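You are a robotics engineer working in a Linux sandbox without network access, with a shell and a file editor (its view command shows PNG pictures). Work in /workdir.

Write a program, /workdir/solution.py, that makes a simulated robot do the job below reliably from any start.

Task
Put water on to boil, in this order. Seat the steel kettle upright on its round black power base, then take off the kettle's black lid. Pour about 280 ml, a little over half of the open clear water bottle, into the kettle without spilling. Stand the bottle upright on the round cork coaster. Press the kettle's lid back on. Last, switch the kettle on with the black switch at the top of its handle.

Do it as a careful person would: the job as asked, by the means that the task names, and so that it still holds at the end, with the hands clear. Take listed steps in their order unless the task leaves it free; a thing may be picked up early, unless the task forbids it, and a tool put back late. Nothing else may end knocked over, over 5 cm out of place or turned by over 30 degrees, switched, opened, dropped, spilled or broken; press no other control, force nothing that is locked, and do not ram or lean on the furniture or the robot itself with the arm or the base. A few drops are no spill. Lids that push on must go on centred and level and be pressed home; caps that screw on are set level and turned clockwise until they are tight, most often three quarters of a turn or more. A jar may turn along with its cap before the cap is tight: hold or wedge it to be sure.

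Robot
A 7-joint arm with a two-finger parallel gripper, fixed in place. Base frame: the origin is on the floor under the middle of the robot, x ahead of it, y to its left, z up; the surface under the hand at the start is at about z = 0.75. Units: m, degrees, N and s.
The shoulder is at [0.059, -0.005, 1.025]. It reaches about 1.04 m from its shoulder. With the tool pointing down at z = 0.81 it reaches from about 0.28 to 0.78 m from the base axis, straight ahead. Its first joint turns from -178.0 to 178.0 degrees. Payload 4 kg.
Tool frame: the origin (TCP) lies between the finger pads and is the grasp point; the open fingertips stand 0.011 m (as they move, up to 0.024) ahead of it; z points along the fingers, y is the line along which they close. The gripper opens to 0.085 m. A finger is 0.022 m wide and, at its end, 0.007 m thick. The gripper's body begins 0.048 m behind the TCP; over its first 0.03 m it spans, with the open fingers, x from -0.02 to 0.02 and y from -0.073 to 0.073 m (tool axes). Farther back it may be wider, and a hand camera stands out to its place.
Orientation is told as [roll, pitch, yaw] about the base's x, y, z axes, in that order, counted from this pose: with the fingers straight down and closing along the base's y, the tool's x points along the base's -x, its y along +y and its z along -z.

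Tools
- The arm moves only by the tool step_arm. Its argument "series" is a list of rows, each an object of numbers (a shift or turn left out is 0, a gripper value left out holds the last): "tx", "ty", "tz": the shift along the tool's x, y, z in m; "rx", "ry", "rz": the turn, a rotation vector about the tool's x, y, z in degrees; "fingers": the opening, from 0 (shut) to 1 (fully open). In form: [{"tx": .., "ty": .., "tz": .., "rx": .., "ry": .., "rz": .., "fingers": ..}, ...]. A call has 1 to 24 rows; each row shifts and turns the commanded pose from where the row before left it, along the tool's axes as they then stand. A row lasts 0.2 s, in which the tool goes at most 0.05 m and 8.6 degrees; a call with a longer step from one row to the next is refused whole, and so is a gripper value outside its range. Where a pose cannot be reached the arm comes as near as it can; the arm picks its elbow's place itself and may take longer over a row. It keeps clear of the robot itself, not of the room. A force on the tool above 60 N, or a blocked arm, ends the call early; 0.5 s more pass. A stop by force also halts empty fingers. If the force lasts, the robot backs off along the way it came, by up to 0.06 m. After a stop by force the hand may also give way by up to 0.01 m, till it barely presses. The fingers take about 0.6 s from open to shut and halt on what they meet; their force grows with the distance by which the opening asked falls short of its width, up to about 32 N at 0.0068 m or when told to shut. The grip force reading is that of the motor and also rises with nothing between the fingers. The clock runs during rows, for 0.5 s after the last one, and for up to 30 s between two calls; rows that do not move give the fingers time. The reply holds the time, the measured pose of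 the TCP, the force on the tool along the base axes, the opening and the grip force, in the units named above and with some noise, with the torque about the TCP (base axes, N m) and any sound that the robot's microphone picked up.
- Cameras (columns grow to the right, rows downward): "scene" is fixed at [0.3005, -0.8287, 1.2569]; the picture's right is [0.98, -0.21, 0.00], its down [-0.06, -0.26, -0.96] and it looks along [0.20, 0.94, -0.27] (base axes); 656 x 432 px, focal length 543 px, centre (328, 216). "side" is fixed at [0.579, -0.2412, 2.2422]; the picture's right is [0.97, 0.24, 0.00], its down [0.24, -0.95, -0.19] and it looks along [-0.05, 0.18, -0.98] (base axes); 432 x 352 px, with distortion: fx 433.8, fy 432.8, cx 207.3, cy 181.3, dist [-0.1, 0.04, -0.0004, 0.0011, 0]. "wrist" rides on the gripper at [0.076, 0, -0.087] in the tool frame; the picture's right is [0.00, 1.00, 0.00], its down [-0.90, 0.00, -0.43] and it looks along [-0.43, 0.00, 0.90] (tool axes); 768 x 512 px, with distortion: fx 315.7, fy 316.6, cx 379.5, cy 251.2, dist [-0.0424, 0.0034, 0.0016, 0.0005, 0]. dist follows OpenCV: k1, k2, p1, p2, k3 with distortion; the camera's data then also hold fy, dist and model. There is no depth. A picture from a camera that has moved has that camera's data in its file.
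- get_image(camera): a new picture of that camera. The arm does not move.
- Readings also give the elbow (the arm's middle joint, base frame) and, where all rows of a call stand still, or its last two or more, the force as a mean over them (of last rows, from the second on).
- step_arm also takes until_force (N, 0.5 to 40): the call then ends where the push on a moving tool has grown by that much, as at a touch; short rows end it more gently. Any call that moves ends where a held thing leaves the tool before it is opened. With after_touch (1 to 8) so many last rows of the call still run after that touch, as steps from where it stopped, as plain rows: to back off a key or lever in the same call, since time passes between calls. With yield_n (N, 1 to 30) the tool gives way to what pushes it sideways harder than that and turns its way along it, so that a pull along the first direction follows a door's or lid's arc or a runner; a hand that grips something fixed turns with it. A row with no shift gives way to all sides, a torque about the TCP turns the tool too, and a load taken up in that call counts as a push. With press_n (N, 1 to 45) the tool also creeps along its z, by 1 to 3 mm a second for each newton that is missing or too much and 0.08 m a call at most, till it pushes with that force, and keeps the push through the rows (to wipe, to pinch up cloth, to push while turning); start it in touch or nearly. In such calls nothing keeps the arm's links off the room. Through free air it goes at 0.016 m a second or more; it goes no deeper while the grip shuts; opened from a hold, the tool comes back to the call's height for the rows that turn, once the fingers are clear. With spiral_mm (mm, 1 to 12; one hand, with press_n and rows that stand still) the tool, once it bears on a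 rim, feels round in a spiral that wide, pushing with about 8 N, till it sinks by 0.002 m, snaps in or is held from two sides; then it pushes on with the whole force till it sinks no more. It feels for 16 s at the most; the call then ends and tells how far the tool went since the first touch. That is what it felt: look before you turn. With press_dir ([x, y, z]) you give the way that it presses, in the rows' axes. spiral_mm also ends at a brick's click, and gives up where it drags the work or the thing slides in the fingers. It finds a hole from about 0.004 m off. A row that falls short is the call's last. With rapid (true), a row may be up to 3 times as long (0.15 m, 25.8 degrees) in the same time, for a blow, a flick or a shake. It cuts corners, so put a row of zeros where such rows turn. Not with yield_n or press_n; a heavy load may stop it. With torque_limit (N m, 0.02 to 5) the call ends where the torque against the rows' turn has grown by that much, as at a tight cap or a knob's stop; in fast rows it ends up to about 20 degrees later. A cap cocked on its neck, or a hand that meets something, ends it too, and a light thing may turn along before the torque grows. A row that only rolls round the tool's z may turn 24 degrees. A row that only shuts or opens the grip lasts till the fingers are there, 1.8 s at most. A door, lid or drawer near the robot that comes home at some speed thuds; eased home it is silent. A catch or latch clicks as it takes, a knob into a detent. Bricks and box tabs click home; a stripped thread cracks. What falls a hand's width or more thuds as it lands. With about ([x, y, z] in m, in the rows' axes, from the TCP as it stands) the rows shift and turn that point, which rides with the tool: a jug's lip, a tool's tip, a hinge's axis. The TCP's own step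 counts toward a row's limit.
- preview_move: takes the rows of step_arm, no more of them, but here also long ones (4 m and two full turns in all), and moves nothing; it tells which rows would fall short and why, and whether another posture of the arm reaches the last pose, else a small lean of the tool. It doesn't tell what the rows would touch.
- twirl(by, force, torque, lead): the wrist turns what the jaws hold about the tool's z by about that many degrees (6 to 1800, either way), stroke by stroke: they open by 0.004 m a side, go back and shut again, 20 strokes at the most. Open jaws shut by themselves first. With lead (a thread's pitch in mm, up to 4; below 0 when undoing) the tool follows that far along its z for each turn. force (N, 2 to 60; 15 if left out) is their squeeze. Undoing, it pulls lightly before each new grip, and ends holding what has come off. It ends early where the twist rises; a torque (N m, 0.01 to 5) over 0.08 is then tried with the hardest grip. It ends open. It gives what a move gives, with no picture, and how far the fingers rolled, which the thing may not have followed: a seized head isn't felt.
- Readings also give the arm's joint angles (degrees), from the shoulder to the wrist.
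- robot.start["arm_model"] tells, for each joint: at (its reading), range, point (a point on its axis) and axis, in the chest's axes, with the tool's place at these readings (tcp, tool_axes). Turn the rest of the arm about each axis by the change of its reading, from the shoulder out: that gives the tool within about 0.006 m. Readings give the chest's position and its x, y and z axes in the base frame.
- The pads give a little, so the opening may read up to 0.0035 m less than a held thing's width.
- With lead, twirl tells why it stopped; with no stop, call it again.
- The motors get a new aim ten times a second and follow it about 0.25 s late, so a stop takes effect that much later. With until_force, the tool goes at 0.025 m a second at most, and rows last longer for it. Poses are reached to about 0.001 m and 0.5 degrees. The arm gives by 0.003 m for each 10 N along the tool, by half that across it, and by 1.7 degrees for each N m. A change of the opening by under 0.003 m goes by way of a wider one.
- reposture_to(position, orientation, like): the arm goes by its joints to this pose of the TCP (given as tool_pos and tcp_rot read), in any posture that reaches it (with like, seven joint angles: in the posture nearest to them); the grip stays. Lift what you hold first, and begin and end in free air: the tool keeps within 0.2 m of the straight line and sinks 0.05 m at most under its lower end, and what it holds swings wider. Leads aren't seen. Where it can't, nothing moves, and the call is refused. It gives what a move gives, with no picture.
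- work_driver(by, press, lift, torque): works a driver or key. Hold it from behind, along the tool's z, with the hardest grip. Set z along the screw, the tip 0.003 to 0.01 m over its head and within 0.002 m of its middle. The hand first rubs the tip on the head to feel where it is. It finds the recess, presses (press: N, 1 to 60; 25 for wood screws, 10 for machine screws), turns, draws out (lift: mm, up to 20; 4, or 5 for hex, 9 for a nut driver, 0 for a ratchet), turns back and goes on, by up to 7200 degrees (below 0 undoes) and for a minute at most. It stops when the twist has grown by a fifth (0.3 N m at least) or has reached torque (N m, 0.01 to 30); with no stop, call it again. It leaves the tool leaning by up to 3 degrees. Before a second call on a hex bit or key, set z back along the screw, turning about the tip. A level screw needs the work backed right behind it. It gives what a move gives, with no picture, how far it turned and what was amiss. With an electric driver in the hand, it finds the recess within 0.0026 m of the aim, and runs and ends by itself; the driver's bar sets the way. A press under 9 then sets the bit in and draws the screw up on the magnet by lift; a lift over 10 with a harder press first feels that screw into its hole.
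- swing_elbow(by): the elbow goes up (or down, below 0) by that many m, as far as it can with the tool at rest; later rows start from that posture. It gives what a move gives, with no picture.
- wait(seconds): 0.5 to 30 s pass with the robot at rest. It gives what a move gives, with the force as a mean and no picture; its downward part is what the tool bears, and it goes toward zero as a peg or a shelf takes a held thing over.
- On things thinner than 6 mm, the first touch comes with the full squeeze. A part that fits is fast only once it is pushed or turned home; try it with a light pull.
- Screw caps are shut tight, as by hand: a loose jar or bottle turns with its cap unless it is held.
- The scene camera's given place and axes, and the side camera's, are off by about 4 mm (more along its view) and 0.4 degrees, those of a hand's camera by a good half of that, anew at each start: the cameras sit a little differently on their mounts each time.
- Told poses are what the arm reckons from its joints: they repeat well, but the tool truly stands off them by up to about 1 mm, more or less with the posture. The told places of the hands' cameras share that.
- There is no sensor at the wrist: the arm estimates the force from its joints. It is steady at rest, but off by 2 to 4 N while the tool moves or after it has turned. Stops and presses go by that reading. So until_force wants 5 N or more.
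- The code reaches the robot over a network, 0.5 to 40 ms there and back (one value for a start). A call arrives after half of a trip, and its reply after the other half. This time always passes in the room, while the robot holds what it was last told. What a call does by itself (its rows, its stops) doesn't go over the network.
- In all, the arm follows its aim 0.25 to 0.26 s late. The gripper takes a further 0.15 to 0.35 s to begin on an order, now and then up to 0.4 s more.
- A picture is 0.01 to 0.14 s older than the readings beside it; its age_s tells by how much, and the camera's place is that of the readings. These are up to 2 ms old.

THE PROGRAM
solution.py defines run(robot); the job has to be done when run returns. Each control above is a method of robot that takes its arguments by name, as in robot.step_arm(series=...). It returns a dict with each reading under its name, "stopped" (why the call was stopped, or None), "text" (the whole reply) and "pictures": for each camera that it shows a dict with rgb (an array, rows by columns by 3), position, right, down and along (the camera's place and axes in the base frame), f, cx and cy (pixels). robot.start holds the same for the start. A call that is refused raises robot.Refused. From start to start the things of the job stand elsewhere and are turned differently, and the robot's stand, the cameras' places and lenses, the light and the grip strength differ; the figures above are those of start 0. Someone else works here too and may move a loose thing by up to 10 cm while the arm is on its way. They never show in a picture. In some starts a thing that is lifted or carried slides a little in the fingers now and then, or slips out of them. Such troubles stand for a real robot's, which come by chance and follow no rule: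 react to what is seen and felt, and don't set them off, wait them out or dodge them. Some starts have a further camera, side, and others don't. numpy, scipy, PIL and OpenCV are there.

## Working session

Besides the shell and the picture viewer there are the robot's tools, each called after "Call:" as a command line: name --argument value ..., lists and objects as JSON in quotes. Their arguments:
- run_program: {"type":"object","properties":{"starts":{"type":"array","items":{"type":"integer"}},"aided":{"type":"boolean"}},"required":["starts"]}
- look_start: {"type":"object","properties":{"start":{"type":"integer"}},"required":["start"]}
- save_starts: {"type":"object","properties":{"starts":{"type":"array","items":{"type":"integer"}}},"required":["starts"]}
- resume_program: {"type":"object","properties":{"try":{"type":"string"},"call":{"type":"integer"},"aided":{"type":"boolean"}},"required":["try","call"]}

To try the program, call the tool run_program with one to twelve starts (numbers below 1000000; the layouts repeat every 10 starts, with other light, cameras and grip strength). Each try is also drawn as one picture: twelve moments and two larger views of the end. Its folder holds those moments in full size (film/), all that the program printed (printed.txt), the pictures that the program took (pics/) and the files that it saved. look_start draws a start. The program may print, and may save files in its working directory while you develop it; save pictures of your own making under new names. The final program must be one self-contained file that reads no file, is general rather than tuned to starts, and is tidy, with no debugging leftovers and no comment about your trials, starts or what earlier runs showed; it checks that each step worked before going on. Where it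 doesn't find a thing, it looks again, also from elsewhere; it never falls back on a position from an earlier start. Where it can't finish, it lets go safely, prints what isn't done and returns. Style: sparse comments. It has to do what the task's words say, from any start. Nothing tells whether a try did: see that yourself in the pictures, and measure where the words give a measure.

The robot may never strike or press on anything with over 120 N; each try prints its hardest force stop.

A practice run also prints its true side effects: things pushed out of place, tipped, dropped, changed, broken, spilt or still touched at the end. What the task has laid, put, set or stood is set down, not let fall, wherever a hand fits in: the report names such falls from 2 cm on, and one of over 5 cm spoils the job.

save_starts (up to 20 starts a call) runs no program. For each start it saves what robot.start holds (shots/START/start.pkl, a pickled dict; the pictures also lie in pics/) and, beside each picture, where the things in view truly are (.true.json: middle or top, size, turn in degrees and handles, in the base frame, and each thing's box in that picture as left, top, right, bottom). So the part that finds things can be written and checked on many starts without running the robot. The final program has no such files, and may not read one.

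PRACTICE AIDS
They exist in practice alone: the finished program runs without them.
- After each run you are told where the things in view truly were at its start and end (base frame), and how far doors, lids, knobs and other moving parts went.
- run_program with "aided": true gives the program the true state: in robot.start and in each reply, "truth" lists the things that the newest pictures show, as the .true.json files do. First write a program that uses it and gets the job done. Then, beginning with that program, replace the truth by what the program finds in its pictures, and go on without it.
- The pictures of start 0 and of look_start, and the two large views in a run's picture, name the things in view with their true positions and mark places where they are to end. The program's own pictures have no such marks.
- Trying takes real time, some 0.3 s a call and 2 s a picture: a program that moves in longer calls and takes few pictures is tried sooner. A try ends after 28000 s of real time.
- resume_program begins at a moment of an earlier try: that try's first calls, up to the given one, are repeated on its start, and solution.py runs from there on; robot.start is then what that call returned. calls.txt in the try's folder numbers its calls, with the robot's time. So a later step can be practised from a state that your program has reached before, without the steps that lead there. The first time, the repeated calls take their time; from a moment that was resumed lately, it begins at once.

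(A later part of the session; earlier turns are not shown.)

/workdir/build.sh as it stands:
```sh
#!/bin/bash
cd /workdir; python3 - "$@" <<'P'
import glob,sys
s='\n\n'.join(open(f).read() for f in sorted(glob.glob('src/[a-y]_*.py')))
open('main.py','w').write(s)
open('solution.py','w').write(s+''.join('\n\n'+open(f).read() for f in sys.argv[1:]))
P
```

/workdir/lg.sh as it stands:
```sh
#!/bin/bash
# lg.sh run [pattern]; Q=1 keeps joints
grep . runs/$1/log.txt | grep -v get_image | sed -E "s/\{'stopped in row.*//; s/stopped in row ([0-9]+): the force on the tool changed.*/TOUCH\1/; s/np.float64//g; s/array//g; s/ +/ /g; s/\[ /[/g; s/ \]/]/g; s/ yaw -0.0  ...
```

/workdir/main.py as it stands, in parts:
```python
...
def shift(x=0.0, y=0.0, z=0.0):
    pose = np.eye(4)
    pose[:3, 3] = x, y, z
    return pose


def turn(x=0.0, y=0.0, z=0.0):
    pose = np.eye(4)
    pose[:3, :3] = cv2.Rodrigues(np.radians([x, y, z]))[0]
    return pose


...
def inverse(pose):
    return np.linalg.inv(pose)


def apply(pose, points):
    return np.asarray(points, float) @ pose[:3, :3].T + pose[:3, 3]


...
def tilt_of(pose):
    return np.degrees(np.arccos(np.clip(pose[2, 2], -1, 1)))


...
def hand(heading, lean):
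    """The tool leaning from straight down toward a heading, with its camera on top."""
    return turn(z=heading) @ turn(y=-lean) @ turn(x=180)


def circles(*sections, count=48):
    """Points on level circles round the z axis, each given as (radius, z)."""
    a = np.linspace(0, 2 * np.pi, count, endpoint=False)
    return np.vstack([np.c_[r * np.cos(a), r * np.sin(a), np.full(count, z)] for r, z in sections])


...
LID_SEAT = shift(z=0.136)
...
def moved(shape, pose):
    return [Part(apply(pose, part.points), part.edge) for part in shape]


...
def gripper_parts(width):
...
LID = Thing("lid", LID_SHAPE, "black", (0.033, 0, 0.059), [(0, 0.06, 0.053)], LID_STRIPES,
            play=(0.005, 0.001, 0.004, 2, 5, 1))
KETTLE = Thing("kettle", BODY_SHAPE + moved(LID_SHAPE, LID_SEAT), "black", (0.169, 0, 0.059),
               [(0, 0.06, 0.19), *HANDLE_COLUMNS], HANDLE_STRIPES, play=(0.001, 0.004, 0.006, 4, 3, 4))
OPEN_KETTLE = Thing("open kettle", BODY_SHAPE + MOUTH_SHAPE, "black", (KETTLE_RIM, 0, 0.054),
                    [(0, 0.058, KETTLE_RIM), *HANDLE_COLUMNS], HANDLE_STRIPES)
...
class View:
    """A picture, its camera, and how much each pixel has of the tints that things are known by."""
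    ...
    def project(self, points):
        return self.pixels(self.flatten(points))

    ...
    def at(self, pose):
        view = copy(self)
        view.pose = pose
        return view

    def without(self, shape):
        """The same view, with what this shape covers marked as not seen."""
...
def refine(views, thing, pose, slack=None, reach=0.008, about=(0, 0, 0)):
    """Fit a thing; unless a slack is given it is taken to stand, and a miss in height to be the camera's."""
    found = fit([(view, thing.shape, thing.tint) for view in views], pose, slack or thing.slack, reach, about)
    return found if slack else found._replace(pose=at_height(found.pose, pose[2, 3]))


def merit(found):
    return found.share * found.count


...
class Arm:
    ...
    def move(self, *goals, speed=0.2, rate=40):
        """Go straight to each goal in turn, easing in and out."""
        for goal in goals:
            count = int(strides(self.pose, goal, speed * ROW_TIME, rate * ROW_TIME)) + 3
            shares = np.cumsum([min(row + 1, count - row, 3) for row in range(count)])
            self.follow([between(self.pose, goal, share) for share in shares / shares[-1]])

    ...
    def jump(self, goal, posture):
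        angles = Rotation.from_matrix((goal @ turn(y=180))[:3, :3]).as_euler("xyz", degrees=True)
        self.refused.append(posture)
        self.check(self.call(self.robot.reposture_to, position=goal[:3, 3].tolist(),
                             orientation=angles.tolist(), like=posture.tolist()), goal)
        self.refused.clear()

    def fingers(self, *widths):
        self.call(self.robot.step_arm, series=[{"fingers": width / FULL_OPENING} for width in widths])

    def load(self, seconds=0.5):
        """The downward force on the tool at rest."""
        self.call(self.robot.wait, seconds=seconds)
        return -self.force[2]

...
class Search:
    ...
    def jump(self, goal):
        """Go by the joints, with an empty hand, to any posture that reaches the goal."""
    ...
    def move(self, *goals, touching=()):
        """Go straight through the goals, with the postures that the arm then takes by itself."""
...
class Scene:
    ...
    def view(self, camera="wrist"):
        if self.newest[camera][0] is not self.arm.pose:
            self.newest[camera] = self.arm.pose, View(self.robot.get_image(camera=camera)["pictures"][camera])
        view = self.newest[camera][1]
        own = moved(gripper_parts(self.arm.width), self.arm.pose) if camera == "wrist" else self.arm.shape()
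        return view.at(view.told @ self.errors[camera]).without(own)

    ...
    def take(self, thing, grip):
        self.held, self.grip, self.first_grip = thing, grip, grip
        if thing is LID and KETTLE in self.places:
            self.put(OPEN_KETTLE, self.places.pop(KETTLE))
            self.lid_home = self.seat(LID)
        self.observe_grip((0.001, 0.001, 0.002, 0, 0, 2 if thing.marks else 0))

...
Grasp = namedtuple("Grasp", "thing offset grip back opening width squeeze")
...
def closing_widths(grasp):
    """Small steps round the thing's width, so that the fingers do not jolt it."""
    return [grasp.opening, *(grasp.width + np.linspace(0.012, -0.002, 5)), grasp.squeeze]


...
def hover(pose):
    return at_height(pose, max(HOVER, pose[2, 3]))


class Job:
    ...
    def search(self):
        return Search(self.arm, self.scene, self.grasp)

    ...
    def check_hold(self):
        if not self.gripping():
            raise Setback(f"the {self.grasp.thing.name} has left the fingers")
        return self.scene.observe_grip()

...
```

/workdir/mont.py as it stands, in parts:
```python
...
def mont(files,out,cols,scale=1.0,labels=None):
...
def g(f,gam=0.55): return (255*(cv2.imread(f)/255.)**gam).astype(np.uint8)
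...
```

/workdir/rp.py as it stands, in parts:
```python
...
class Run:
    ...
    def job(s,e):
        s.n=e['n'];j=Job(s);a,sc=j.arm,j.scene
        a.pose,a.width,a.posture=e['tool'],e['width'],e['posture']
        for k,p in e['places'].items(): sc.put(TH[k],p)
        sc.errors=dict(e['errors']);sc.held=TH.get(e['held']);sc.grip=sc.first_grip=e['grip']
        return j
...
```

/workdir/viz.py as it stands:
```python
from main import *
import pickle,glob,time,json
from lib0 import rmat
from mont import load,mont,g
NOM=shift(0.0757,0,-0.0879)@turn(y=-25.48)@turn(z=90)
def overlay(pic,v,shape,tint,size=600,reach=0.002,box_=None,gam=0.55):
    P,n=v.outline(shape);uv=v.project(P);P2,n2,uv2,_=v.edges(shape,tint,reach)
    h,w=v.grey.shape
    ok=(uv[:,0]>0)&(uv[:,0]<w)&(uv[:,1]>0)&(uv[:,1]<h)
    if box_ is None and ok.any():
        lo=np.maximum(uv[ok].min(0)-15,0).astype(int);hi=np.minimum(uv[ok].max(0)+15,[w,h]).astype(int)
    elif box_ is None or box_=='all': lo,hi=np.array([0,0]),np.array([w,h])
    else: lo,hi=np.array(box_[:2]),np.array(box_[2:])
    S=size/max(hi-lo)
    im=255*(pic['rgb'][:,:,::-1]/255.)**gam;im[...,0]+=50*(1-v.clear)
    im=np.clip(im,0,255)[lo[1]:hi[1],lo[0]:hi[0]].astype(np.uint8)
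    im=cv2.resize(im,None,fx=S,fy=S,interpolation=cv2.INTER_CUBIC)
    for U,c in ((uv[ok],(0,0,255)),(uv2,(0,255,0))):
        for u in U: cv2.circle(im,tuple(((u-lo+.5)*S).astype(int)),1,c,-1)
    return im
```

View /workdir/v/a.png

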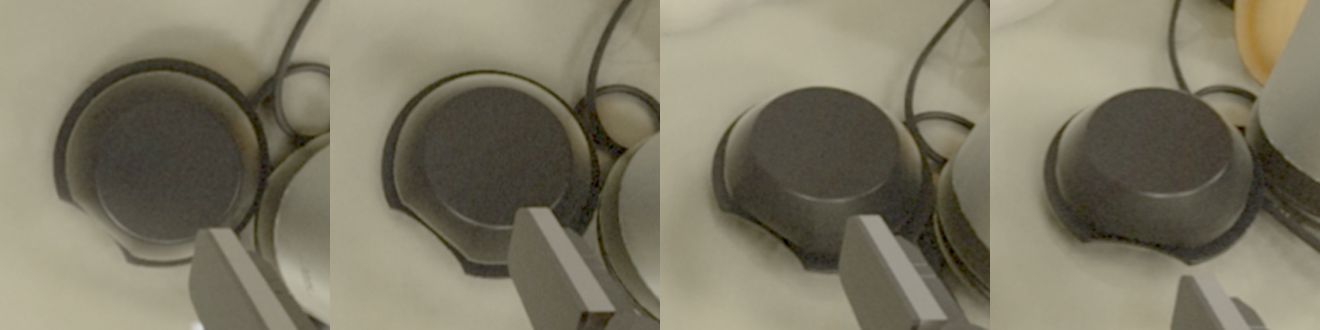

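```bash
cd /workdir && cat > t38.py <<'E'
from rp import *
r=Run('029_start139');E=r.log[-1]['errors']['wrist'];K=r.log[-1]['places']['open kettle']
fs=sorted(glob.glob('runs/031_start139/pics/*wrist.png'))[-4:];pics=[load(f) for f in fs]
vs=[]
for p in pics:
    v=View(p);tool=v.told@inverse(NOM);vs.append(v.at(v.told@E).without(moved(gripper_parts(.085),tool)).without(moved(OPEN_KETTLE.shape,K)))
best=None
for yaw in range(0,360,20):
    P=shift(.794,.108,.773)@turn(z=yaw)@turn(x=180)@shift(-.0024,0,-.026)
    f=refine(vs,LID,P,(.01,.01,.01,8,8,15),.015,(0,0,.033));f=refine(vs,LID,f.pose,(.01,.01,.01,8,8,15),.008,(0,0,.033))
    print(yaw,round(f.share,2),f.count,apply(f.pose,(0.0024,0,.026)),round(tilt_of(f.pose),1),f.pose[:2,2])
    if best is None or merit(f)>merit(best): best=f
print(best.pose.round(5).tolist())
ims=[]
for p,v in zip(pics,vs):
    im=(255*(p['rgb'][:,:,::-1]/255.)**.4).astype(np.uint8);S=4;u=v.project(apply(best.pose,[(0,0,.02)]))[0].astype(int);h=int(.08*316/np.linalg.norm(best.pose[:3,3]-v.pose[:3,3]))
    im=cv2.resize(im[u[1]-h:u[1]+h,u[0]-h:u[0]+h],None,fx=S,fy=S,interpolation=cv2.INTER_CUBIC)
    for q in v.project(apply(best.pose,circles((.036,0),(.052,.029),(.059,.031),count=36))): cv2.circle(im,tuple(((q-u+h+.5)*S).astype(int)),2,(0,0,255),-1)
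    ims.append(cv2.resize(im,(400,400),interpolation=cv2.INTER_AREA))
mont(ims,'v/a.png',4)
E
python3 t38.py
```

```text
0 0.55 243 [0.7968 0.1117 0.7762] 172.5 [ 0.0434 -0.1233]
20 0.57 260 [0.7967 0.1122 0.776 ] 172.4 [ 0.0464 -0.123 ]
40 0.6 282 [0.7962 0.1129 0.7759] 172.5 [ 0.048  -0.1216]
60 0.63 295 [0.7954 0.1138 0.7759] 171.9 [ 0.0445 -0.1331]
80 0.64 283 [0.7944 0.114  0.7757] 172.2 [ 0.0443 -0.1288]
100 0.64 279 [0.7938 0.1142 0.7758] 171.2 [ 0.0457 -0.1469]
120 0.58 240 [0.7932 0.1136 0.7758] 172.0 [ 0.0446 -0.1325]
140 0.53 219 [0.7925 0.1129 0.7757] 172.5 [ 0.0411 -0.1237]
160 0.51 211 [0.7923 0.1121 0.7758] 173.1 [ 0.0302 -0.1155]
180 0.5 200 [0.792  0.1113 0.776 ] 172.8 [ 0.0419 -0.1185]
200 0.51 203 [0.7921 0.1107 0.7763] 172.9 [ 0.0538 -0.1112]
220 0.49 196 [0.7925 0.1099 0.7768] 173.2 [ 0.0575 -0.1026]
240 0.48 190 [0.7933 0.1095 0.7762] 172.1 [ 0.0453 -0.1294]
260 0.38 147 [0.7946 0.1095 0.7844] 172.2 [-0.1055 -0.0862]
280 0.55 213 [0.7948 0.1089 0.7761] 172.3 [ 0.0459 -0.126 ]
300 0.64 246 [0.7957 0.1092 0.7763] 172.5 [ 0.0452 -0.1227]
320 0.67 260 [0.7962 0.11   0.7763] 172.0 [ 0.0477 -0.13  ]
340 0.6 244 [0.7966 0.1106 0.7763] 172.2 [ 0.0432 -0.1278]
[[0.43814, 0.8978, 0.04453, 0.79323], [0.89328, -0.42933, -0.13313, 0.11509], [-0.1004, 0.09811, -0.9901, 0.80189], [0.0, 0.0, 0.0, 1.0]]
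```

View /workdir/v/a.png

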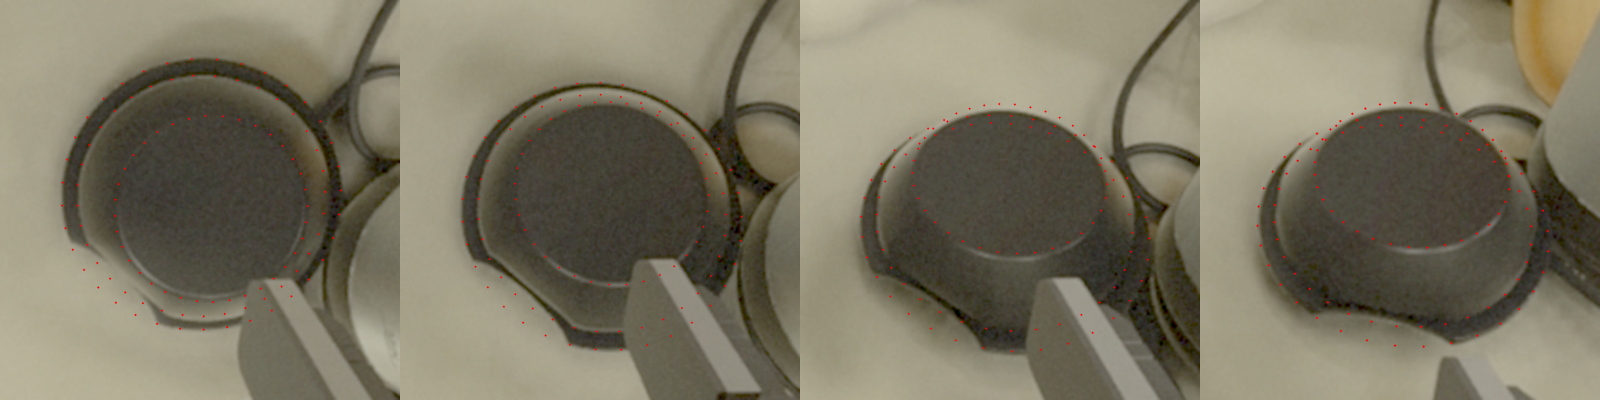

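```bash
cd /workdir && cat > e6.py <<'E'
DEPTH, LEAN, HEAD, SQ = .008, 65, -35, 0
def exp(job, robot):
    arm, sc = job.arm, job.scene
    job.grasp = sc.held = None
    del sc.places[LID]
    _S.what = 'kettle lid'
    up = shift(.7945, .1135, .8005) @ turn(x=-7.4, y=-2.6); sc.used.append(up[:2, 3])
    arm.fingers(.085)
    pose = up @ shift(z=-DEPTH) @ hand(HEAD, LEAN) @ shift(.01 * np.sign(LEAN), 0, -.0115)
    entry = shift(z=.05) @ pose
    s = job.search(); s.jump(lambda way: hover(entry)); s.move(lambda way: pose, touching=sc.places); arm.jump(hover(entry), s.best().posture)
    arm.move(entry); sc.view(); arm.move(pose, speed=.05); sc.view()
    arm.fingers(.081, .077, .073, SQ); sc.view()
    arm.move(shift(z=.015) @ arm.pose, speed=.04); arm.load(3); sc.view()
    if arm.width < .06: return
    arm.move(shift(-.08, .08, .03) @ arm.pose, speed=.06); arm.load(5); sc.view()
E
python3 mkexp.py 029_start139 55 e6.py
```

```text
(no output)
```

Call:
resume_program --try "029_start139" --call 55 --aided true

```text
start 139: the program ran to its end; ended at 101 s after 5 calls; force stops 0; side effects: none; picture: runs/032_start139/film.png
truly, at the start (base frame, m): steel kettle middle [0.602, 0.217, 0.839], turned 93.0 degrees; kettle base top [0.754, -0.004, 0.763], turned 105.0 degrees; water bottle middle [0.75, -0.208, 0.854], turned -138.0 degrees; coaster top [0.301, -0.099, 0.756], turned -85.0 degrees; kettle switch middle [0.598, 0.283, 0.93], turned to 0.0 degrees (shut 0.0, open 14.0)
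truly, at the end (base frame, m): steel kettle middle [0.734, 0.006, 0.852], turned 151.0 degrees; water bottle middle [0.75, -0.208, 0.854], turned -138.0 degrees; coaster top [0.301, -0.099, 0.756], turned -85.0 degrees; kettle switch middle [0.676, 0.038, 0.943], turned to -0.0 degrees (shut 0.0, open 14.0); kettle lid middle [0.794, 0.108, 0.773], turned -42.0 degrees; white tray middle [0.676, 0.479, 0.758], turned -88.0 degrees; face cloth middle [0.674, 0.492, 0.764], its own corners [[0.539, 0.446, 0.773], [0.541, 0.537, 0.773], [0.803, 0.536, 0.77], [0.8, 0.444, 0.767]], 36% lying open; kettle base middle [0.754, -0.004, 0.761], turned -178.0 degrees; kettle cord middle [0.821, 0.015, 0.765]; white curtain middle [0.949, 0.136, 1.351], its own corners [[0.934, 0.487, 0.752], [1.019, -0.249, 0.751], [0.971, -0.163, 1.964], [0.929, 0.449, 1.965]], 5% lying open
truly, parts that move: kettle switch turns from 0 (shut) to 14 (open) degrees: 0 at the start, 0 to 0 on the way, -0 at the end
Traceback (most recent call last):
<run_path>.OutOfReach: no safe way within reach was found

END t 101.0 calls 5 switch -0.0
```

```bash
cd /workdir && ./lg.sh 032_start139 | tail -12; python3 -c "
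from mont import *
mont([g(f) for f in sorted(glob.glob('runs/032_start139/pics/*wrist.png'))[-4:]],'v/a.png',4,0.5)"
```

```text
 exp(job, robot)
 ~~~^^^^^^^^^^^^
 File "solution.py", line 1629, in exp
 s = job.search(); s.jump(lambda way: hover(entry)); s.move(lambda way: pose, touching=sc.places); arm.jump(hover(entry), s.best().posture)
 ~~~~~~^^^^^^^^^^^^^^^^^^^^^^^^^^^^^^^^^^^^^^
 File "solution.py", line 783, in move
 self.keep(alive)
 ~~~~~~~~~^^^^^^^
 File "solution.py", line 708, in keep
 raise OutOfReach("no safe way within reach was found")
<run_path>.OutOfReach: no safe way within reach was found
END t 101.0 calls 5 switch -.0
```

View /workdir/v/a.png

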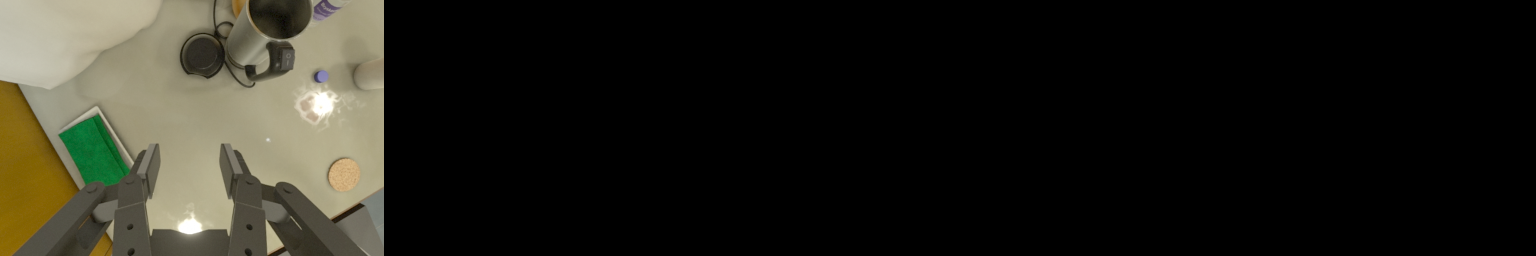

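```bash
cd /workdir && sed -i 's/.008, 65, -35, 0/.008, 52, -35, 0/; s/ s.move(lambda way: pose, touching=sc.places);//' e6.py && python3 mkexp.py 029_start139 55 e6.py
```

```text
(no output)
```

Call:
resume_program --try "029_start139" --call 55 --aided true

```text
start 139: the program ran to its end; ended at 112 s after 13 calls; force stops 0; side effects: kettle/cap is still touched; picture: runs/033_start139/film.png
truly, at the start (base frame, m): steel kettle middle [0.602, 0.217, 0.839], turned 93.0 degrees; kettle base top [0.754, -0.004, 0.763], turned 105.0 degrees; water bottle middle [0.75, -0.208, 0.854], turned -138.0 degrees; coaster top [0.301, -0.099, 0.756], turned -85.0 degrees; kettle switch middle [0.598, 0.283, 0.93], turned to 0.0 degrees (shut 0.0, open 14.0)
truly, at the end (base frame, m): steel kettle middle [0.734, 0.006, 0.852], turned 151.0 degrees; water bottle middle [0.75, -0.208, 0.854], turned -138.0 degrees; coaster top [0.301, -0.099, 0.756], turned -85.0 degrees; kettle switch middle [0.676, 0.038, 0.943], turned to -0.0 degrees (shut 0.0, open 14.0); kettle lid middle [0.812, 0.11, 0.774], turned -42.0 degrees; kettle cord middle [0.821, 0.015, 0.764]; kettle base middle [0.754, -0.004, 0.761], turned -178.0 degrees; kettle plug middle [0.968, -0.122, 0.781], turned -90.0 degrees; socket lead middle [0.975, -0.127, 0.865]; bottle cap middle [0.59, -0.16, 0.757], turned -90.0 degrees; white tray middle [0.676, 0.479, 0.758], turned -88.0 degrees; face cloth middle [0.674, 0.492, 0.764], its own corners [[0.539, 0.446, 0.773], [0.541, 0.537, 0.773], [0.803, 0.536, 0.77], [0.8, 0.444, 0.767]], 36% lying open
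truly, parts that move: kettle switch turns from 0 (shut) to 14 (open) degrees: 0 at the start, 0 to 0 on the way, -0 at the end
Traceback (most recent call last):
<run_path>.Setback: the arm stopped: stopped in row 2: the held thing left the tool; the commanded pose is now the measured one

END t 111.7 calls 13 switch -0.0
```

```bash
cd /workdir && ./lg.sh 033_start139 | tail -9; python3 -c "
from mont import *
mont([g(f) for f in sorted(glob.glob('runs/033_start139/pics/*wrist.png'))[-4:]],'v/a.png',4,0.5)"
```

```text
 self.follow([between(self.pose, goal, share) for share in shares / shares[-1]])
 ~~~~~~~~~~~^^^^^^^^^^^^^^^^^^^^^^^^^^^^^^^^^^^^^^^^^^^^^^^^^^^^^^^^^^^^^^^^^^^^
 File "solution.py", line 639, in follow
 self.check(self.send(poses), poses[-1])
 ~~~~~~~~~~^^^^^^^^^^^^^^^^^^^^^^^^^^^^^
 File "solution.py", line 634, in check
 raise Setback(f"the arm stopped: {stopped}")
<run_path>.Setback: the arm stopped: stopped in row 2: the held thing left the tool; the commanded pose is now the measured one
END t 111.7 calls 13 switch -.0
```

View /workdir/v/a.png

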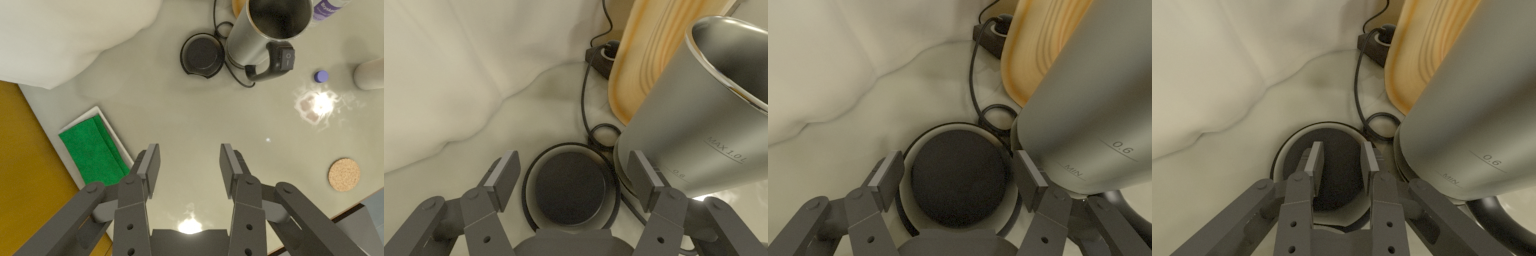

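```bash
cd /workdir && ./lg.sh 033_start139 '^ #' | tail -4; cat > e6.py <<'E'
DEPTH, LEAN, HEAD, SQ = .013, 52, -35, .07
def exp(job, robot):
    arm, sc = job.arm, job.scene
    job.grasp = sc.held = None
    del sc.places[LID]
    _S.what = 'kettle lid'
    up = shift(.7945, .1125, .8005) @ turn(x=-7.4, y=-2.6); sc.used.append(up[:2, 3])
    arm.fingers(.085)
    pose = up @ shift(z=-DEPTH) @ hand(HEAD, LEAN) @ shift(.01 * np.sign(LEAN), 0, -.01)
    entry = shift(z=.05) @ pose
    s = job.search(); s.jump(lambda way: hover(entry)); arm.jump(hover(entry), s.best().posture)
    arm.move(entry); arm.move(pose, speed=.05); sc.view(); arm.load()
    for w in (.081, .0775, .074): arm.fingers(w); sc.view()
    with suppress(Setback):
        arm.move(shift(z=.015) @ arm.pose, speed=.04); arm.load(3); sc.view()
        arm.move(shift(-.08, .08, .0) @ arm.pose, speed=.06); arm.load(5)
E
python3 mkexp.py 029_start139 55 e6.py
```

```text
 #7 t106.0 step8 p[.7912 .1162 .8567] F[2.2 -2.3 .2] w0.0852/0 T[.794 .108 .773]/-42/172 
 #9 t108.1 step7 p[.7922 .1153 .8067] F[1.5 -2.4 .7] w0.0852/0 T[.794 .108 .773]/-42/172 
 #11 t110.8 step4 p[.7957 .1157 .8204] F[3.9 -4.2 13.1] w0.0348/0 T[.815 .114 .773]/-41/173 
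 #13 t111.7 step4 p[.795 .1191 .8209] F[1.9 -1.3 3.] w0.0000/21 T[.812 .11 .774]/-42/167 stopped in row 2: the held thing left the tool; the commanded
```

Call:
resume_program --try "029_start139" --call 55 --aided true

```text
start 139: the program ran to its end; ended at 115 s after 17 calls; force stops 0; side effects: none; picture: runs/034_start139/film.png
truly, at the start (base frame, m): steel kettle middle [0.602, 0.217, 0.839], turned 93.0 degrees; kettle base top [0.754, -0.004, 0.763], turned 105.0 degrees; water bottle middle [0.75, -0.208, 0.854], turned -138.0 degrees; coaster top [0.301, -0.099, 0.756], turned -85.0 degrees; kettle switch middle [0.598, 0.283, 0.93], turned to 0.0 degrees (shut 0.0, open 14.0)
truly, at the end (base frame, m): steel kettle middle [0.734, 0.006, 0.852], turned 151.0 degrees; water bottle middle [0.75, -0.208, 0.854], turned -138.0 degrees; coaster top [0.301, -0.099, 0.756], turned -85.0 degrees; kettle switch middle [0.676, 0.038, 0.943], turned to -0.0 degrees (shut 0.0, open 14.0); kettle lid middle [0.796, 0.107, 0.773], turned -44.0 degrees; kettle cord middle [0.821, 0.015, 0.765]; kettle base middle [0.754, -0.004, 0.761], turned -178.0 degrees; kettle plug middle [0.968, -0.122, 0.781], turned -90.0 degrees; socket lead middle [0.975, -0.127, 0.865]; bottle cap middle [0.59, -0.16, 0.757], turned -90.0 degrees; white tray middle [0.676, 0.479, 0.758], turned -88.0 degrees; face cloth middle [0.674, 0.492, 0.764], its own corners [[0.539, 0.446, 0.773], [0.541, 0.537, 0.773], [0.803, 0.536, 0.77], [0.8, 0.444, 0.767]], 36% lying open
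truly, parts that move: kettle switch turns from 0 (shut) to 14 (open) degrees: 0 at the start, 0 to 0 on the way, -0 at the end
END t 115.1 calls 17 switch -0.0
```

```bash
cd /workdir && ./lg.sh 034_start139 '^ #' | tail -9; python3 -c "
from mont import *
mont([g(f,.4)[200:,190:570] for f in sorted(glob.glob('runs/034_start139/pics/*wrist.png'))[-4:]],'v/a.png',4,0.9)"
```

```text
 #5 t100.9 step1 p[.6416 .2337 1.0787] F[-1.5 -2.6 -.4] w0.0852/0 T[.794 .108 .773]/-42/172 
 #6 t104.1 repo0 p[.7934 .1129 1.0696] F[.8 -1.3 -.8] w0.0852/0 T[.794 .108 .773]/-42/172 
 #7 t106.2 step8 p[.7932 .1137 .8513] F[1.8 -2.3 .6] w0.0852/0 T[.794 .108 .773]/-42/172 
 #8 t108.1 step7 p[.7939 .114 .8039] F[1.1 -2.5 2.8] w0.0857/1 T[.795 .108 .773]/-42/173 
 #10 t109.2 wait0 p[.7939 .114 .8038] F[1. -2.6 2.9] w0.0857/1 T[.795 .108 .773]/-42/173 
 #11 t110.7 step1 p[.7939 .1143 .8044] F[1.8 -2.5 3.6] w0.0848/7 T[.795 .108 .773]/-42/173 
 #13 t112.4 step1 p[.7942 .1151 .8062] F[.5 -1.7 5.9] w0.0825/12 T[.796 .109 .773]/-42/172 
 #15 t113.4 step1 p[.7941 .115 .8078] F[-1.3 -1.7 7.4] w0.0808/16 T[.797 .109 .773]/-42/172 
 #17 t115.1 step4 p[.7934 .1143 .8153] F[1.5 -2. -.4] w0.0740/0 T[.796 .107 .773]/-44/172 stopped in row 4: the held thing left the tool; the commande
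```

View /workdir/v/a.png

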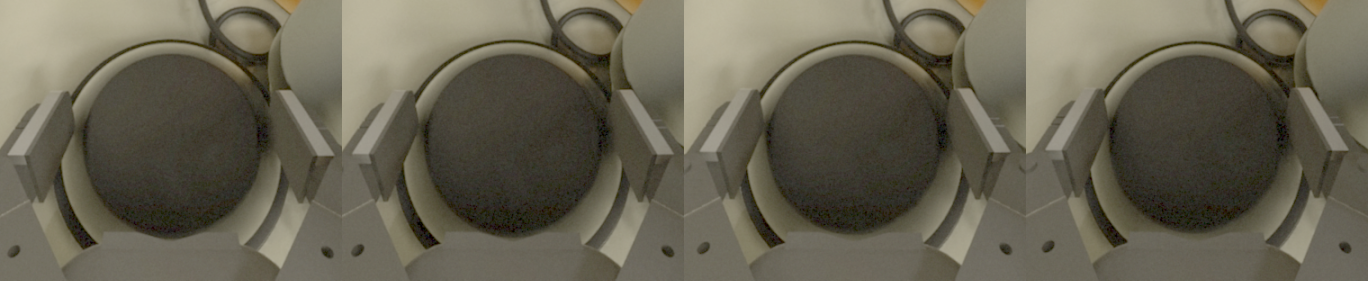

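```bash
cd /workdir && cat > t39.py <<'E'
import re,glob,sys,numpy as np
pat=re.compile(r'#(\d+) t([\d.]+) (\w+) p\[([^]]*)\].* w([\d.]+)/(\d+).*T\[([^]]*)\]/(-?\d+)/(\d+)(.*)')
for f in sorted(glob.glob('runs/%s*/log.txt'%(sys.argv[1] if len(sys.argv)>1 else ''))):
    prev=None;g='';t0=0
    for l in open(f):
        m=re.search(r"'grasp': '([^']*)'",l)
        if m: g=m.group(1)
        m=pat.search(l)
        if not m: continue
        c=dict(n=m.group(1),t=float(m.group(2)),p=np.array(m.group(4).split(),float),w=float(m.group(5)),f=m.group(6),T=np.array(m.group(7).split(),float),yaw=float(m.group(8)),tilt=m.group(9),x=m.group(10))
        if prev and not .02<prev['w']<.033 and .02<c['w']<.033: t0=c['t']
        if prev and .02<prev['w']<.033 and c['w']<.012:
            d=c['T']-prev['T'];a=np.radians(prev['yaw']);R=np.array([[np.cos(a),np.sin(a)],[-np.sin(a),np.cos(a)]])
            print(f[5:-8],c['n'],g,f"w{prev['w']}/{prev['f']} z{prev['T'][2]} d",(R@d[:2]*1000).round(),'hand',((R@(c['p']-prev['p'])[:2])*1000).round(),round((c['p']-prev['p'])[2]*1000),'end z',c['T'][2],'tilt',c['tilt'])
        prev=c
E
python3 t39.py; grep -ho "Grasp(LID, offset, shift([^)]*)" runs/0{1[0-9],2[0-9]}_start*/solution.py | uniq -c
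```

```text
021_start117 69 180/22 w0.0264/35 z0.995 d [-86. -42.] hand [ 2. -1.] -190 end z 0.776 tilt 0
022_start121 147 180/35 w0.0264/23 z0.846 d [-134.  -17.] hand [1. 1.] 140 end z 0.777 tilt 2
022_start127 87 180/22 w0.0264/38 z0.996 d [-219. -178.] hand [ -92. -132.] -2 end z 0.779 tilt 3
022_start129 61 180/22 w0.0265/39 z0.996 d [-126.   13.] hand [-1.  2.] -167 end z 0.776 tilt 0
027_start129 13  w0.0265/40 z0.994 d [3. 1.] hand [0. 1.] -180 end z 0.776 tilt 0
029_start139 52 180/22 w0.0264/24 z0.993 d [-166.  -52.] hand [1. 1.] -137 end z 0.774 tilt 170
     51 Grasp(LID, offset, shift(0.003, 0, 0.05)
     10 Grasp(LID, offset, shift(-0.011, 0, 0.043)
     10 Grasp(LID, offset, shift(-0.008, 0, 0.043)
```

```bash
cd /workdir && ./lg.sh 027_start129 '^ #' | tail -6 | cut -c1-110; ./lg.sh 028_start139 'grip lid' | sed -n '1,7p' | cut -c1-130; cat > e7.py <<'E'
import os
X, Z, LEAN, HEAD, SQ = 0.02, .043, 22, 180, 0
def exp(job, robot):
    arm, sc = job.arm, job.scene
    g = Grasp(LID, LID_SEAT, shift(X, 0, Z) @ hand(HEAD, LEAN) @ shift(z=-.008), shift(z=-0.07), 0.05, 0.026, SQ)
    job.grasp = g
    arm.move(sc.places[KETTLE] @ LID_SEAT @ g.grip @ shift(z=-.04), sc.places[KETTLE] @ LID_SEAT @ g.grip)
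    arm.fingers(*closing_widths(g)[1:])
    sc.take(LID, g.grip); arm.move(shift(z=.07) @ arm.pose, speed=.05); job.check_hold()
    with suppress(Setback):
        p = arm.pose
        arm.move(p, shift(-.037, .082) @ p, shift(-.1, .23) @ p, speed=.15)
        for _ in range(6): arm.move(shift(z=-.03) @ arm.pose, speed=.1)
        job.check_hold()
    arm.load(1)
E
python3 mkexp.py 029_start139 41 e7.py
```

```text
 #8 t93.3 step10 p[.7604 -.0073 1.0194] F[-2.2 6.2 -.8] w0.0265/39 T[.752 -.005 .995]/165/0 pop 
 #10 t94.5 step3 p[.7603 -.0073 1.0189] F[-2. 6.5 -.7] w0.0265/40 T[.752 -.005 .994]/165/0 
 #11 t96.0 step5 p[.7304 .0529 1.0202] F[-2.1 5.5 -1.8] w0.0265/40 T[.721 .055 .995]/165/0 
 #12 t98.2 step8 p[.6613 .1934 1.0186] F[-1.1 4.9 -.8] w0.0265/40 T[.652 .196 .994]/165/0 
 #13 t101.2 step11 p[.6609 .1927 .8381] F[-2.4 5.7 -.9] w0.0000/33 T[.649 .196 .776]/170/0 thud stopped in row
 #14 t102.7 wait0 p[.661 .1927 .8383] F[-2.4 5.8 -.9] w0.0000/33 T[.649 .196 .776]/170/0 
 grip lid [1v 1.00/63 1v 1.00/63] slid [-.1 -.1 1.3] rot [-. . .1] tilt .2 ERR [.8 1. -.2] dyaw -.5 tt 0
 grip lid [1v 1.00/85 1v 1.00/85] slid [.1 . 1.9] rot [-.2 . .1] tilt .4 ERR [.8 .7 -.4] dyaw -.5 tt 0
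 grip lid [1v 1.00/52 1v 1.00/52] slid [1.2 -.2 1.5] rot [.3 .9 .1] tilt .8 ERR [.4 1. .4] dyaw -.1 tt 5
 grip lid [1v 1.00/88 1v 1.00/88] slid [.8 . 1.8] rot [.1 1.4 .1] tilt 1.3 ERR [.4 .8 -.5] dyaw -.1 tt 5
 grip lid [1v 1.00/88 1v 1.00/88] slid [.8 . 1.7] rot [.3 2. .1] tilt .8 ERR [.7 1.5 -.7] dyaw -.0 tt 3
 grip lid [1v 1.00/84 1v 1.00/84] slid [-.5 . 1.4] rot [. . -.] tilt .2 ERR [.2 .7 -.8] dyaw .1 tt 0
 grip lid [1v 1.00/84 1v 1.00/84] slid [-.6 . 1.7] rot [.1 -.1 .] tilt .2 ERR [.2 1.6 -.8] dyaw .1 tt 0
```

Call:
resume_program --try "029_start139" --call 41 --aided true

```text
start 139: the program ran to its end; ended at 95 s after 16 calls; force stops 0; side effects: none; picture: runs/035_start139/film.png
truly, at the start (base frame, m): steel kettle middle [0.602, 0.217, 0.839], turned 93.0 degrees; kettle base top [0.754, -0.004, 0.763], turned 105.0 degrees; water bottle middle [0.75, -0.208, 0.854], turned -138.0 degrees; coaster top [0.301, -0.099, 0.756], turned -85.0 degrees; kettle switch middle [0.598, 0.283, 0.93], turned to 0.0 degrees (shut 0.0, open 14.0)
truly, at the end (base frame, m): steel kettle middle [0.735, 0.007, 0.852], turned 150.0 degrees; water bottle middle [0.75, -0.208, 0.854], turned -138.0 degrees; coaster top [0.301, -0.099, 0.756], turned -85.0 degrees; kettle switch middle [0.678, 0.039, 0.943], turned to -0.0 degrees (shut 0.0, open 14.0); kettle lid middle [0.577, 0.32, 0.776], turned 143.0 degrees; white tray middle [0.676, 0.479, 0.758], turned -88.0 degrees; face cloth middle [0.674, 0.492, 0.764], its own corners [[0.539, 0.446, 0.773], [0.541, 0.537, 0.773], [0.803, 0.536, 0.77], [0.8, 0.444, 0.767]], 36% lying open; kettle base middle [0.754, -0.004, 0.761], turned -178.0 degrees; kettle cord middle [0.821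, 0.016, 0.765]; bottle cap middle [0.59, -0.16, 0.757], turned -90.0 degrees
truly, parts that move: kettle switch turns from 0 (shut) to 14 (open) degrees: 0 at the start, 0 to 0 on the way, -0 at the end
END t 95.3 calls 16 switch -0.0
```

```bash
cd /workdir && ./lg.sh 035_start139 '^ #|grip' | tail -n +3 | cut -c1-110
```

```text
 #6 t80.0 step3 p[.7381 .0106 .9586] F[-4.4 2.5 12.2] w0.0520/4 T[.757 -.006 .925]/150/0 
 #7 t82.5 step6 p[.7376 .007 .9495] F[-1.2 -1. -1.3] w0.0284/25 T[.757 -.006 .925]/150/0 
 grip lid [1v 1.00/125 1v 1.00/125] slid [3.2 .2 .6] rot [-. -. .4] tilt .4 ERR [1.5 2. -.7] dyaw 1.7 tt 0
 #9 t85.4 step10 p[.7375 .0069 1.0198] F[-1.1 -1. -.5] w0.0284/25 T[.757 -.006 .995]/150/0 pop 
 grip lid [1v .98/155 1v .98/155] slid [4.4 .2 .8] rot [.1 -.1 .4] tilt .5 ERR [2.4 1.3 -.6] dyaw 1.6 tt 0
 #11 t86.6 step3 p[.7375 .0069 1.0193] F[-.6 -.9 -.1] w0.0284/25 T[.757 -.006 .995]/150/0 
 #12 t88.3 step5 p[.7005 .0885 1.0193] F[-.7 -.9 -1.2] w0.0284/26 T[.72 .076 .995]/150/0 
 #13 t90.4 step8 p[.6374 .2365 1.0196] F[-.4 -1.3 -1.3] w0.0284/26 T[.657 .224 .995]/150/0 
 #14 t91.7 step4 p[.6375 .2367 .9894] F[-1.8 -1.1 -1.] w0.0284/26 T[.657 .224 .965]/150/0 
 #15 t93.8 step4 p[.6373 .2368 .9597] F[-2.1 -2.5 -.7] w0.0000/22 T[.577 .32 .776]/143/0 thud stopped in row 4
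 #16 t95.3 wait0 p[.6374 .2368 .9596] F[-1.9 -2.5 -.8] w0.0000/21 T[.577 .32 .776]/143/0 
```

```bash
cd /workdir && sed -i 's/= 0.02, .043/= 0.007, .043/; s/0.05, 0.026, SQ/0.042, 0.026, SQ/; s/    job.grasp = g/    job.grasp = g; arm.fingers(.042); sc.places[KETTLE] = _true(LID) @ inverse(LID_SEAT)/' e7.py && python3 mkexp.py 029_start139 41 e7.py
```

```text
(no output)
```

Call:
resume_program --try "029_start139" --call 41 --aided true

```text
start 139: the program ran to its end; ended at 100 s after 20 calls; force stops 0; side effects: none; picture: runs/036_start139/film.png
truly, at the start (base frame, m): steel kettle middle [0.602, 0.217, 0.839], turned 93.0 degrees; kettle base top [0.754, -0.004, 0.763], turned 105.0 degrees; water bottle middle [0.75, -0.208, 0.854], turned -138.0 degrees; coaster top [0.301, -0.099, 0.756], turned -85.0 degrees; kettle switch middle [0.598, 0.283, 0.93], turned to 0.0 degrees (shut 0.0, open 14.0)
truly, at the end (base frame, m): steel kettle middle [0.734, 0.006, 0.852], turned 151.0 degrees; kettle base top [0.754, -0.004, 0.763], turned 105.0 degrees; water bottle middle [0.75, -0.208, 0.854], turned -138.0 degrees; coaster top [0.301, -0.099, 0.756], turned -85.0 degrees; kettle lid middle [0.671, 0.219, 0.776], turned 152.0 degrees; white tray middle [0.676, 0.479, 0.758], turned -88.0 degrees; kettle base middle [0.754, -0.004, 0.761], turned -178.0 degrees; face cloth middle [0.674, 0.492, 0.764], its own corners [[0.539, 0.446, 0.773], [0.541, 0.537, 0.773], [0.803, 0.536, 0.77], [0.8, 0.444, 0.767]], 36% lying open; kettle cord middle [0.821, 0.016, 0.765]; bottle cap middle [0.59, -0.16, 0.757], turned -90.0 degrees
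truly, parts that move: kettle switch turns from 0 (shut) to 14 (open) degrees: 0 at the start, 0 to 0 on the way, -0 at the end
END t 100.0 calls 20 switch -0.0
```

```bash
cd /workdir && ./lg.sh 036_start139 '^ #|grip' | tail -n +4 | cut -c1-110 | sed -n '1,3p;8,20p'
```

```text
 #7 t81.0 step3 p[.7498 -.0024 .9493] F[-1.3 -2.6 -.9] w0.0420/0 T[.756 -.006 .925]/151/0 
 #8 t83.4 step6 p[.7497 -.0015 .9497] F[-.6 -.2 -1.2] w0.0264/25 T[.756 -.006 .925]/151/0 
 grip lid [1v 1.00/98 1v 1.00/98] slid [1.4 .5 1.] rot [-. -. .3] tilt .5 ERR [1.9 .8 -.7] dyaw .4 tt 0
 #14 t91.0 step8 p[.6493 .2291 1.0202] F[-2.1 -1.8 -.4] w0.0264/25 T[.656 .224 .995]/151/0 
 #15 t92.3 step4 p[.6492 .2283 .9891] F[-1.9 -2.3 .] w0.0264/25 T[.656 .223 .964]/151/0 
 #16 t93.6 step4 p[.6494 .2287 .9594] F[-1. -1.9 -.3] w0.0264/25 T[.656 .224 .935]/151/0 
 #17 t94.9 step4 p[.649 .2286 .9297] F[-.6 -2.3 -.7] w0.0264/25 T[.656 .223 .905]/151/0 
 #18 t96.2 step4 p[.6491 .2287 .8997] F[-2.2 -1.7 -.7] w0.0264/25 T[.656 .224 .875]/151/0 
 #19 t98.4 step4 p[.6498 .2288 .87] F[-1.9 -2. -.7] w0.0000/20 T[.671 .219 .776]/152/0 stopped in row 4: the h
 #20 t100.0 wait0 p[.6498 .2288 .87] F[-1.9 -2.1 -.8] w0.0000/21 T[.671 .219 .776]/152/0 
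```

```bash
cd /workdir && sed -i 's/for _ in range(6): arm.move(shift(z=-.03) @ arm.pose, speed=.1)/for k in range(12): arm.move(shift(z=-.03 * (-1) ** k) @ arm.pose, speed=.1)/' e7.py && python3 mkexp.py 029_start139 41 e7.py; grep -n 'w0.026' runs/022_start129/log.txt | head -1 | cut -c1-80; grep -n 'w0.026' runs/022_start127/log.txt | head -1 | cut -c1-80;  grep -n 'w0.026' runs/021_start117/log.txt | head -1 | cut -c1-80
```

```text
86:  #52 t87.5 step6 p[ 0.7508 -0.0014  0.95  ] F[-3.1  4.6 -1.5] w0.0265/40 q[ 
133:  #80 t164.4 step6 p[0.7389 0.0186 0.9492] F[-4.5 -5.  -3.4] w0.0264/38 q[ -
103:  #61 t123.9 step6 p[0.741  0.0195 0.9492] F[ 8.5 -2.1  2. ] w0.0264/36 q[ -
```

Call:
resume_program --try "029_start139" --call 41 --aided true

```text
start 139: the program ran to its end; ended at 109 s after 28 calls; force stops 0; side effects: kettle/cap is still touched; picture: runs/037_start139/film.png
truly, at the start (base frame, m): steel kettle middle [0.602, 0.217, 0.839], turned 93.0 degrees; kettle base top [0.754, -0.004, 0.763], turned 105.0 degrees; water bottle middle [0.75, -0.208, 0.854], turned -138.0 degrees; coaster top [0.301, -0.099, 0.756], turned -85.0 degrees; kettle switch middle [0.598, 0.283, 0.93], turned to 0.0 degrees (shut 0.0, open 14.0)
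truly, at the end (base frame, m): steel kettle middle [0.733, 0.004, 0.852], turned 151.0 degrees; water bottle middle [0.75, -0.208, 0.854], turned -138.0 degrees; coaster top [0.301, -0.099, 0.756], turned -85.0 degrees; kettle switch middle [0.675, 0.036, 0.943], turned to -0.0 degrees (shut 0.0, open 14.0); kettle lid middle [0.657, 0.222, 0.994], turned 151.0 degrees; kettle base middle [0.754, -0.004, 0.761], turned -178.0 degrees; white tray middle [0.676, 0.479, 0.758], turned -88.0 degrees; face cloth middle [0.674, 0.492, 0.764], its own corners [[0.539, 0.446, 0.773], [0.541, 0.537, 0.773], [0.803, 0.536, 0.77], [0.8, 0.444, 0.767]], 36% lying open; kettle cord middle [0.821, 0.016, 0.765]
truly, parts that move: kettle switch turns from 0 (shut) to 14 (open) degrees: 0 at the start, 0 to 0 on the way, -0 at the end
END t 108.9 calls 28 switch -0.0
```

```bash
cd /workdir && ./lg.sh 037_start139 '^ #|grip' | tail -n 5 | cut -c1-110; python3 t39.py 037
```

```text
 #24 t104.5 step4 p[.6498 .2273 1.0192] F[-1.4 -1.5 -2.1] w0.0264/25 T[.656 .222 .995]/151/0 
 #25 t105.8 step4 p[.6496 .2272 .9888] F[.1 -.5 -1.4] w0.0264/26 T[.656 .222 .964]/151/0 
 #26 t107.3 step4 p[.65 .227 1.0192] F[-1.1 -2.1 -1.1] w0.0264/25 T[.657 .222 .995]/151/0 
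 grip lid [1v .99/119 1v .99/119] slid [1.7 .9 1.1] rot [.3 -. .5] tilt .1 ERR [1.6 1.4 -.3] dyaw .7 tt 0
 #28 t108.9 wait0 p[.65 .227 1.0189] F[-1.1 -2.3 -1.2] w0.0264/25 T[.657 .222 .994]/151/0 
```

```bash
cd /workdir && sed -i 's/= 0.007, .043/= 0.003, .043/; s/range(12)/range(6)/' e7.py && python3 mkexp.py 029_start139 41 e7.py
```

```text
(no output)
```

Call:
resume_program --try "029_start139" --call 41 --aided true

```text
start 139: the program ran to its end; ended at 101 s after 22 calls; force stops 0; side effects: kettle/cap is still touched; picture: runs/038_start139/film.png
truly, at the start (base frame, m): steel kettle middle [0.602, 0.217, 0.839], turned 93.0 degrees; kettle base top [0.754, -0.004, 0.763], turned 105.0 degrees; water bottle middle [0.75, -0.208, 0.854], turned -138.0 degrees; coaster top [0.301, -0.099, 0.756], turned -85.0 degrees; kettle switch middle [0.598, 0.283, 0.93], turned to 0.0 degrees (shut 0.0, open 14.0)
truly, at the end (base frame, m): steel kettle middle [0.734, 0.006, 0.852], turned 151.0 degrees; water bottle middle [0.75, -0.208, 0.854], turned -138.0 degrees; coaster top [0.301, -0.099, 0.756], turned -85.0 degrees; kettle switch middle [0.676, 0.038, 0.943], turned to -0.0 degrees (shut 0.0, open 14.0); kettle lid middle [0.656, 0.223, 0.994], turned 151.0 degrees; kettle base middle [0.754, -0.004, 0.761], turned -178.0 degrees; white tray middle [0.676, 0.479, 0.758], turned -88.0 degrees; kettle cord middle [0.821, 0.016, 0.765]; face cloth middle [0.674, 0.492, 0.764], its own corners [[0.539, 0.446, 0.773], [0.541, 0.537, 0.773], [0.803, 0.536, 0.77], [0.8, 0.444, 0.767]], 36% lying open
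truly, parts that move: kettle switch turns from 0 (shut) to 14 (open) degrees: 0 at the start, 0 to 0 on the way, -0 at the end
END t 101.2 calls 22 switch -0.0
```

```bash
cd /workdir && ./lg.sh 038_start139 '^ #|grip' | tail -n 3 | cut -c1-110; python3 t39.py 038; sed -i 's/= 0.003, .043/= 0.012, .043/' e7.py && python3 mkexp.py 029_start139 41 e7.py
```

```text
 #20 t99.6 step4 p[.653 .2259 1.0187] F[-1.1 -2. -1.9] w0.0264/25 T[.656 .223 .995]/151/0 
 grip lid [1v 1.00/111 1v 1.00/111] slid [1.3 .8 .4] rot [. -.1 .3] tilt .3 ERR [1.8 1.3 -1.2] dyaw .4 tt 0
 #22 t101.2 wait0 p[.6531 .2259 1.0184] F[-1.2 -2. -1.8] w0.0264/25 T[.656 .223 .994]/151/0 
```

Call:
resume_program --try "029_start139" --call 41 --aided true

```text
start 139: the program ran to its end; ended at 95 s after 16 calls; force stops 0; side effects: none; picture: runs/039_start139/film.png
truly, at the start (base frame, m): steel kettle middle [0.602, 0.217, 0.839], turned 93.0 degrees; kettle base top [0.754, -0.004, 0.763], turned 105.0 degrees; water bottle middle [0.75, -0.208, 0.854], turned -138.0 degrees; coaster top [0.301, -0.099, 0.756], turned -85.0 degrees; kettle switch middle [0.598, 0.283, 0.93], turned to 0.0 degrees (shut 0.0, open 14.0)
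truly, at the end (base frame, m): steel kettle middle [0.733, 0.006, 0.852], turned 151.0 degrees; water bottle middle [0.75, -0.208, 0.854], turned -138.0 degrees; coaster top [0.301, -0.099, 0.756], turned -85.0 degrees; kettle switch middle [0.675, 0.037, 0.943], turned to -0.0 degrees (shut 0.0, open 14.0); kettle lid middle [0.809, 0.254, 0.773], turned 86.0 degrees; white tray middle [0.676, 0.479, 0.758], turned -88.0 degrees; kettle base middle [0.754, -0.004, 0.761], turned -178.0 degrees; face cloth middle [0.674, 0.492, 0.764], its own corners [[0.539, 0.446, 0.773], [0.541, 0.537, 0.773], [0.803, 0.536, 0.77], [0.8, 0.444, 0.767]], 36% lying open; kettle cord middle [0.821, 0.016, 0.765]
truly, parts that move: kettle switch turns from 0 (shut) to 14 (open) degrees: 0 at the start, 0 to 0 on the way, -0 at the end
END t 94.8 calls 16 switch -0.0
```

```bash
cd /workdir && ./lg.sh 039_start139 '^ #|grip' | tail -n 3 | cut -c1-110; python3 t39.py 039
```

```text
 #14 t92.1 step8 p[.645 .2294 1.019] F[-.9 -2.1 -.1] w0.0240/2 T[.709 .246 .818]/126/72 thud 
 #15 t93.2 step4 p[.645 .23 1.0066] F[-.8 -1.8 -.4] w0.0000/21 T[.808 .254 .773]/86/173 stopped in row 4: the 
 #16 t94.8 wait0 p[.6451 .2299 1.0065] F[-1.1 -2.1 .1] w0.0000/21 T[.809 .254 .773]/86/172 
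039_start139 15  w0.024/2 z0.818 d [-52. -85.] hand [ 0. -0.] -12 end z 0.773 tilt 173
```

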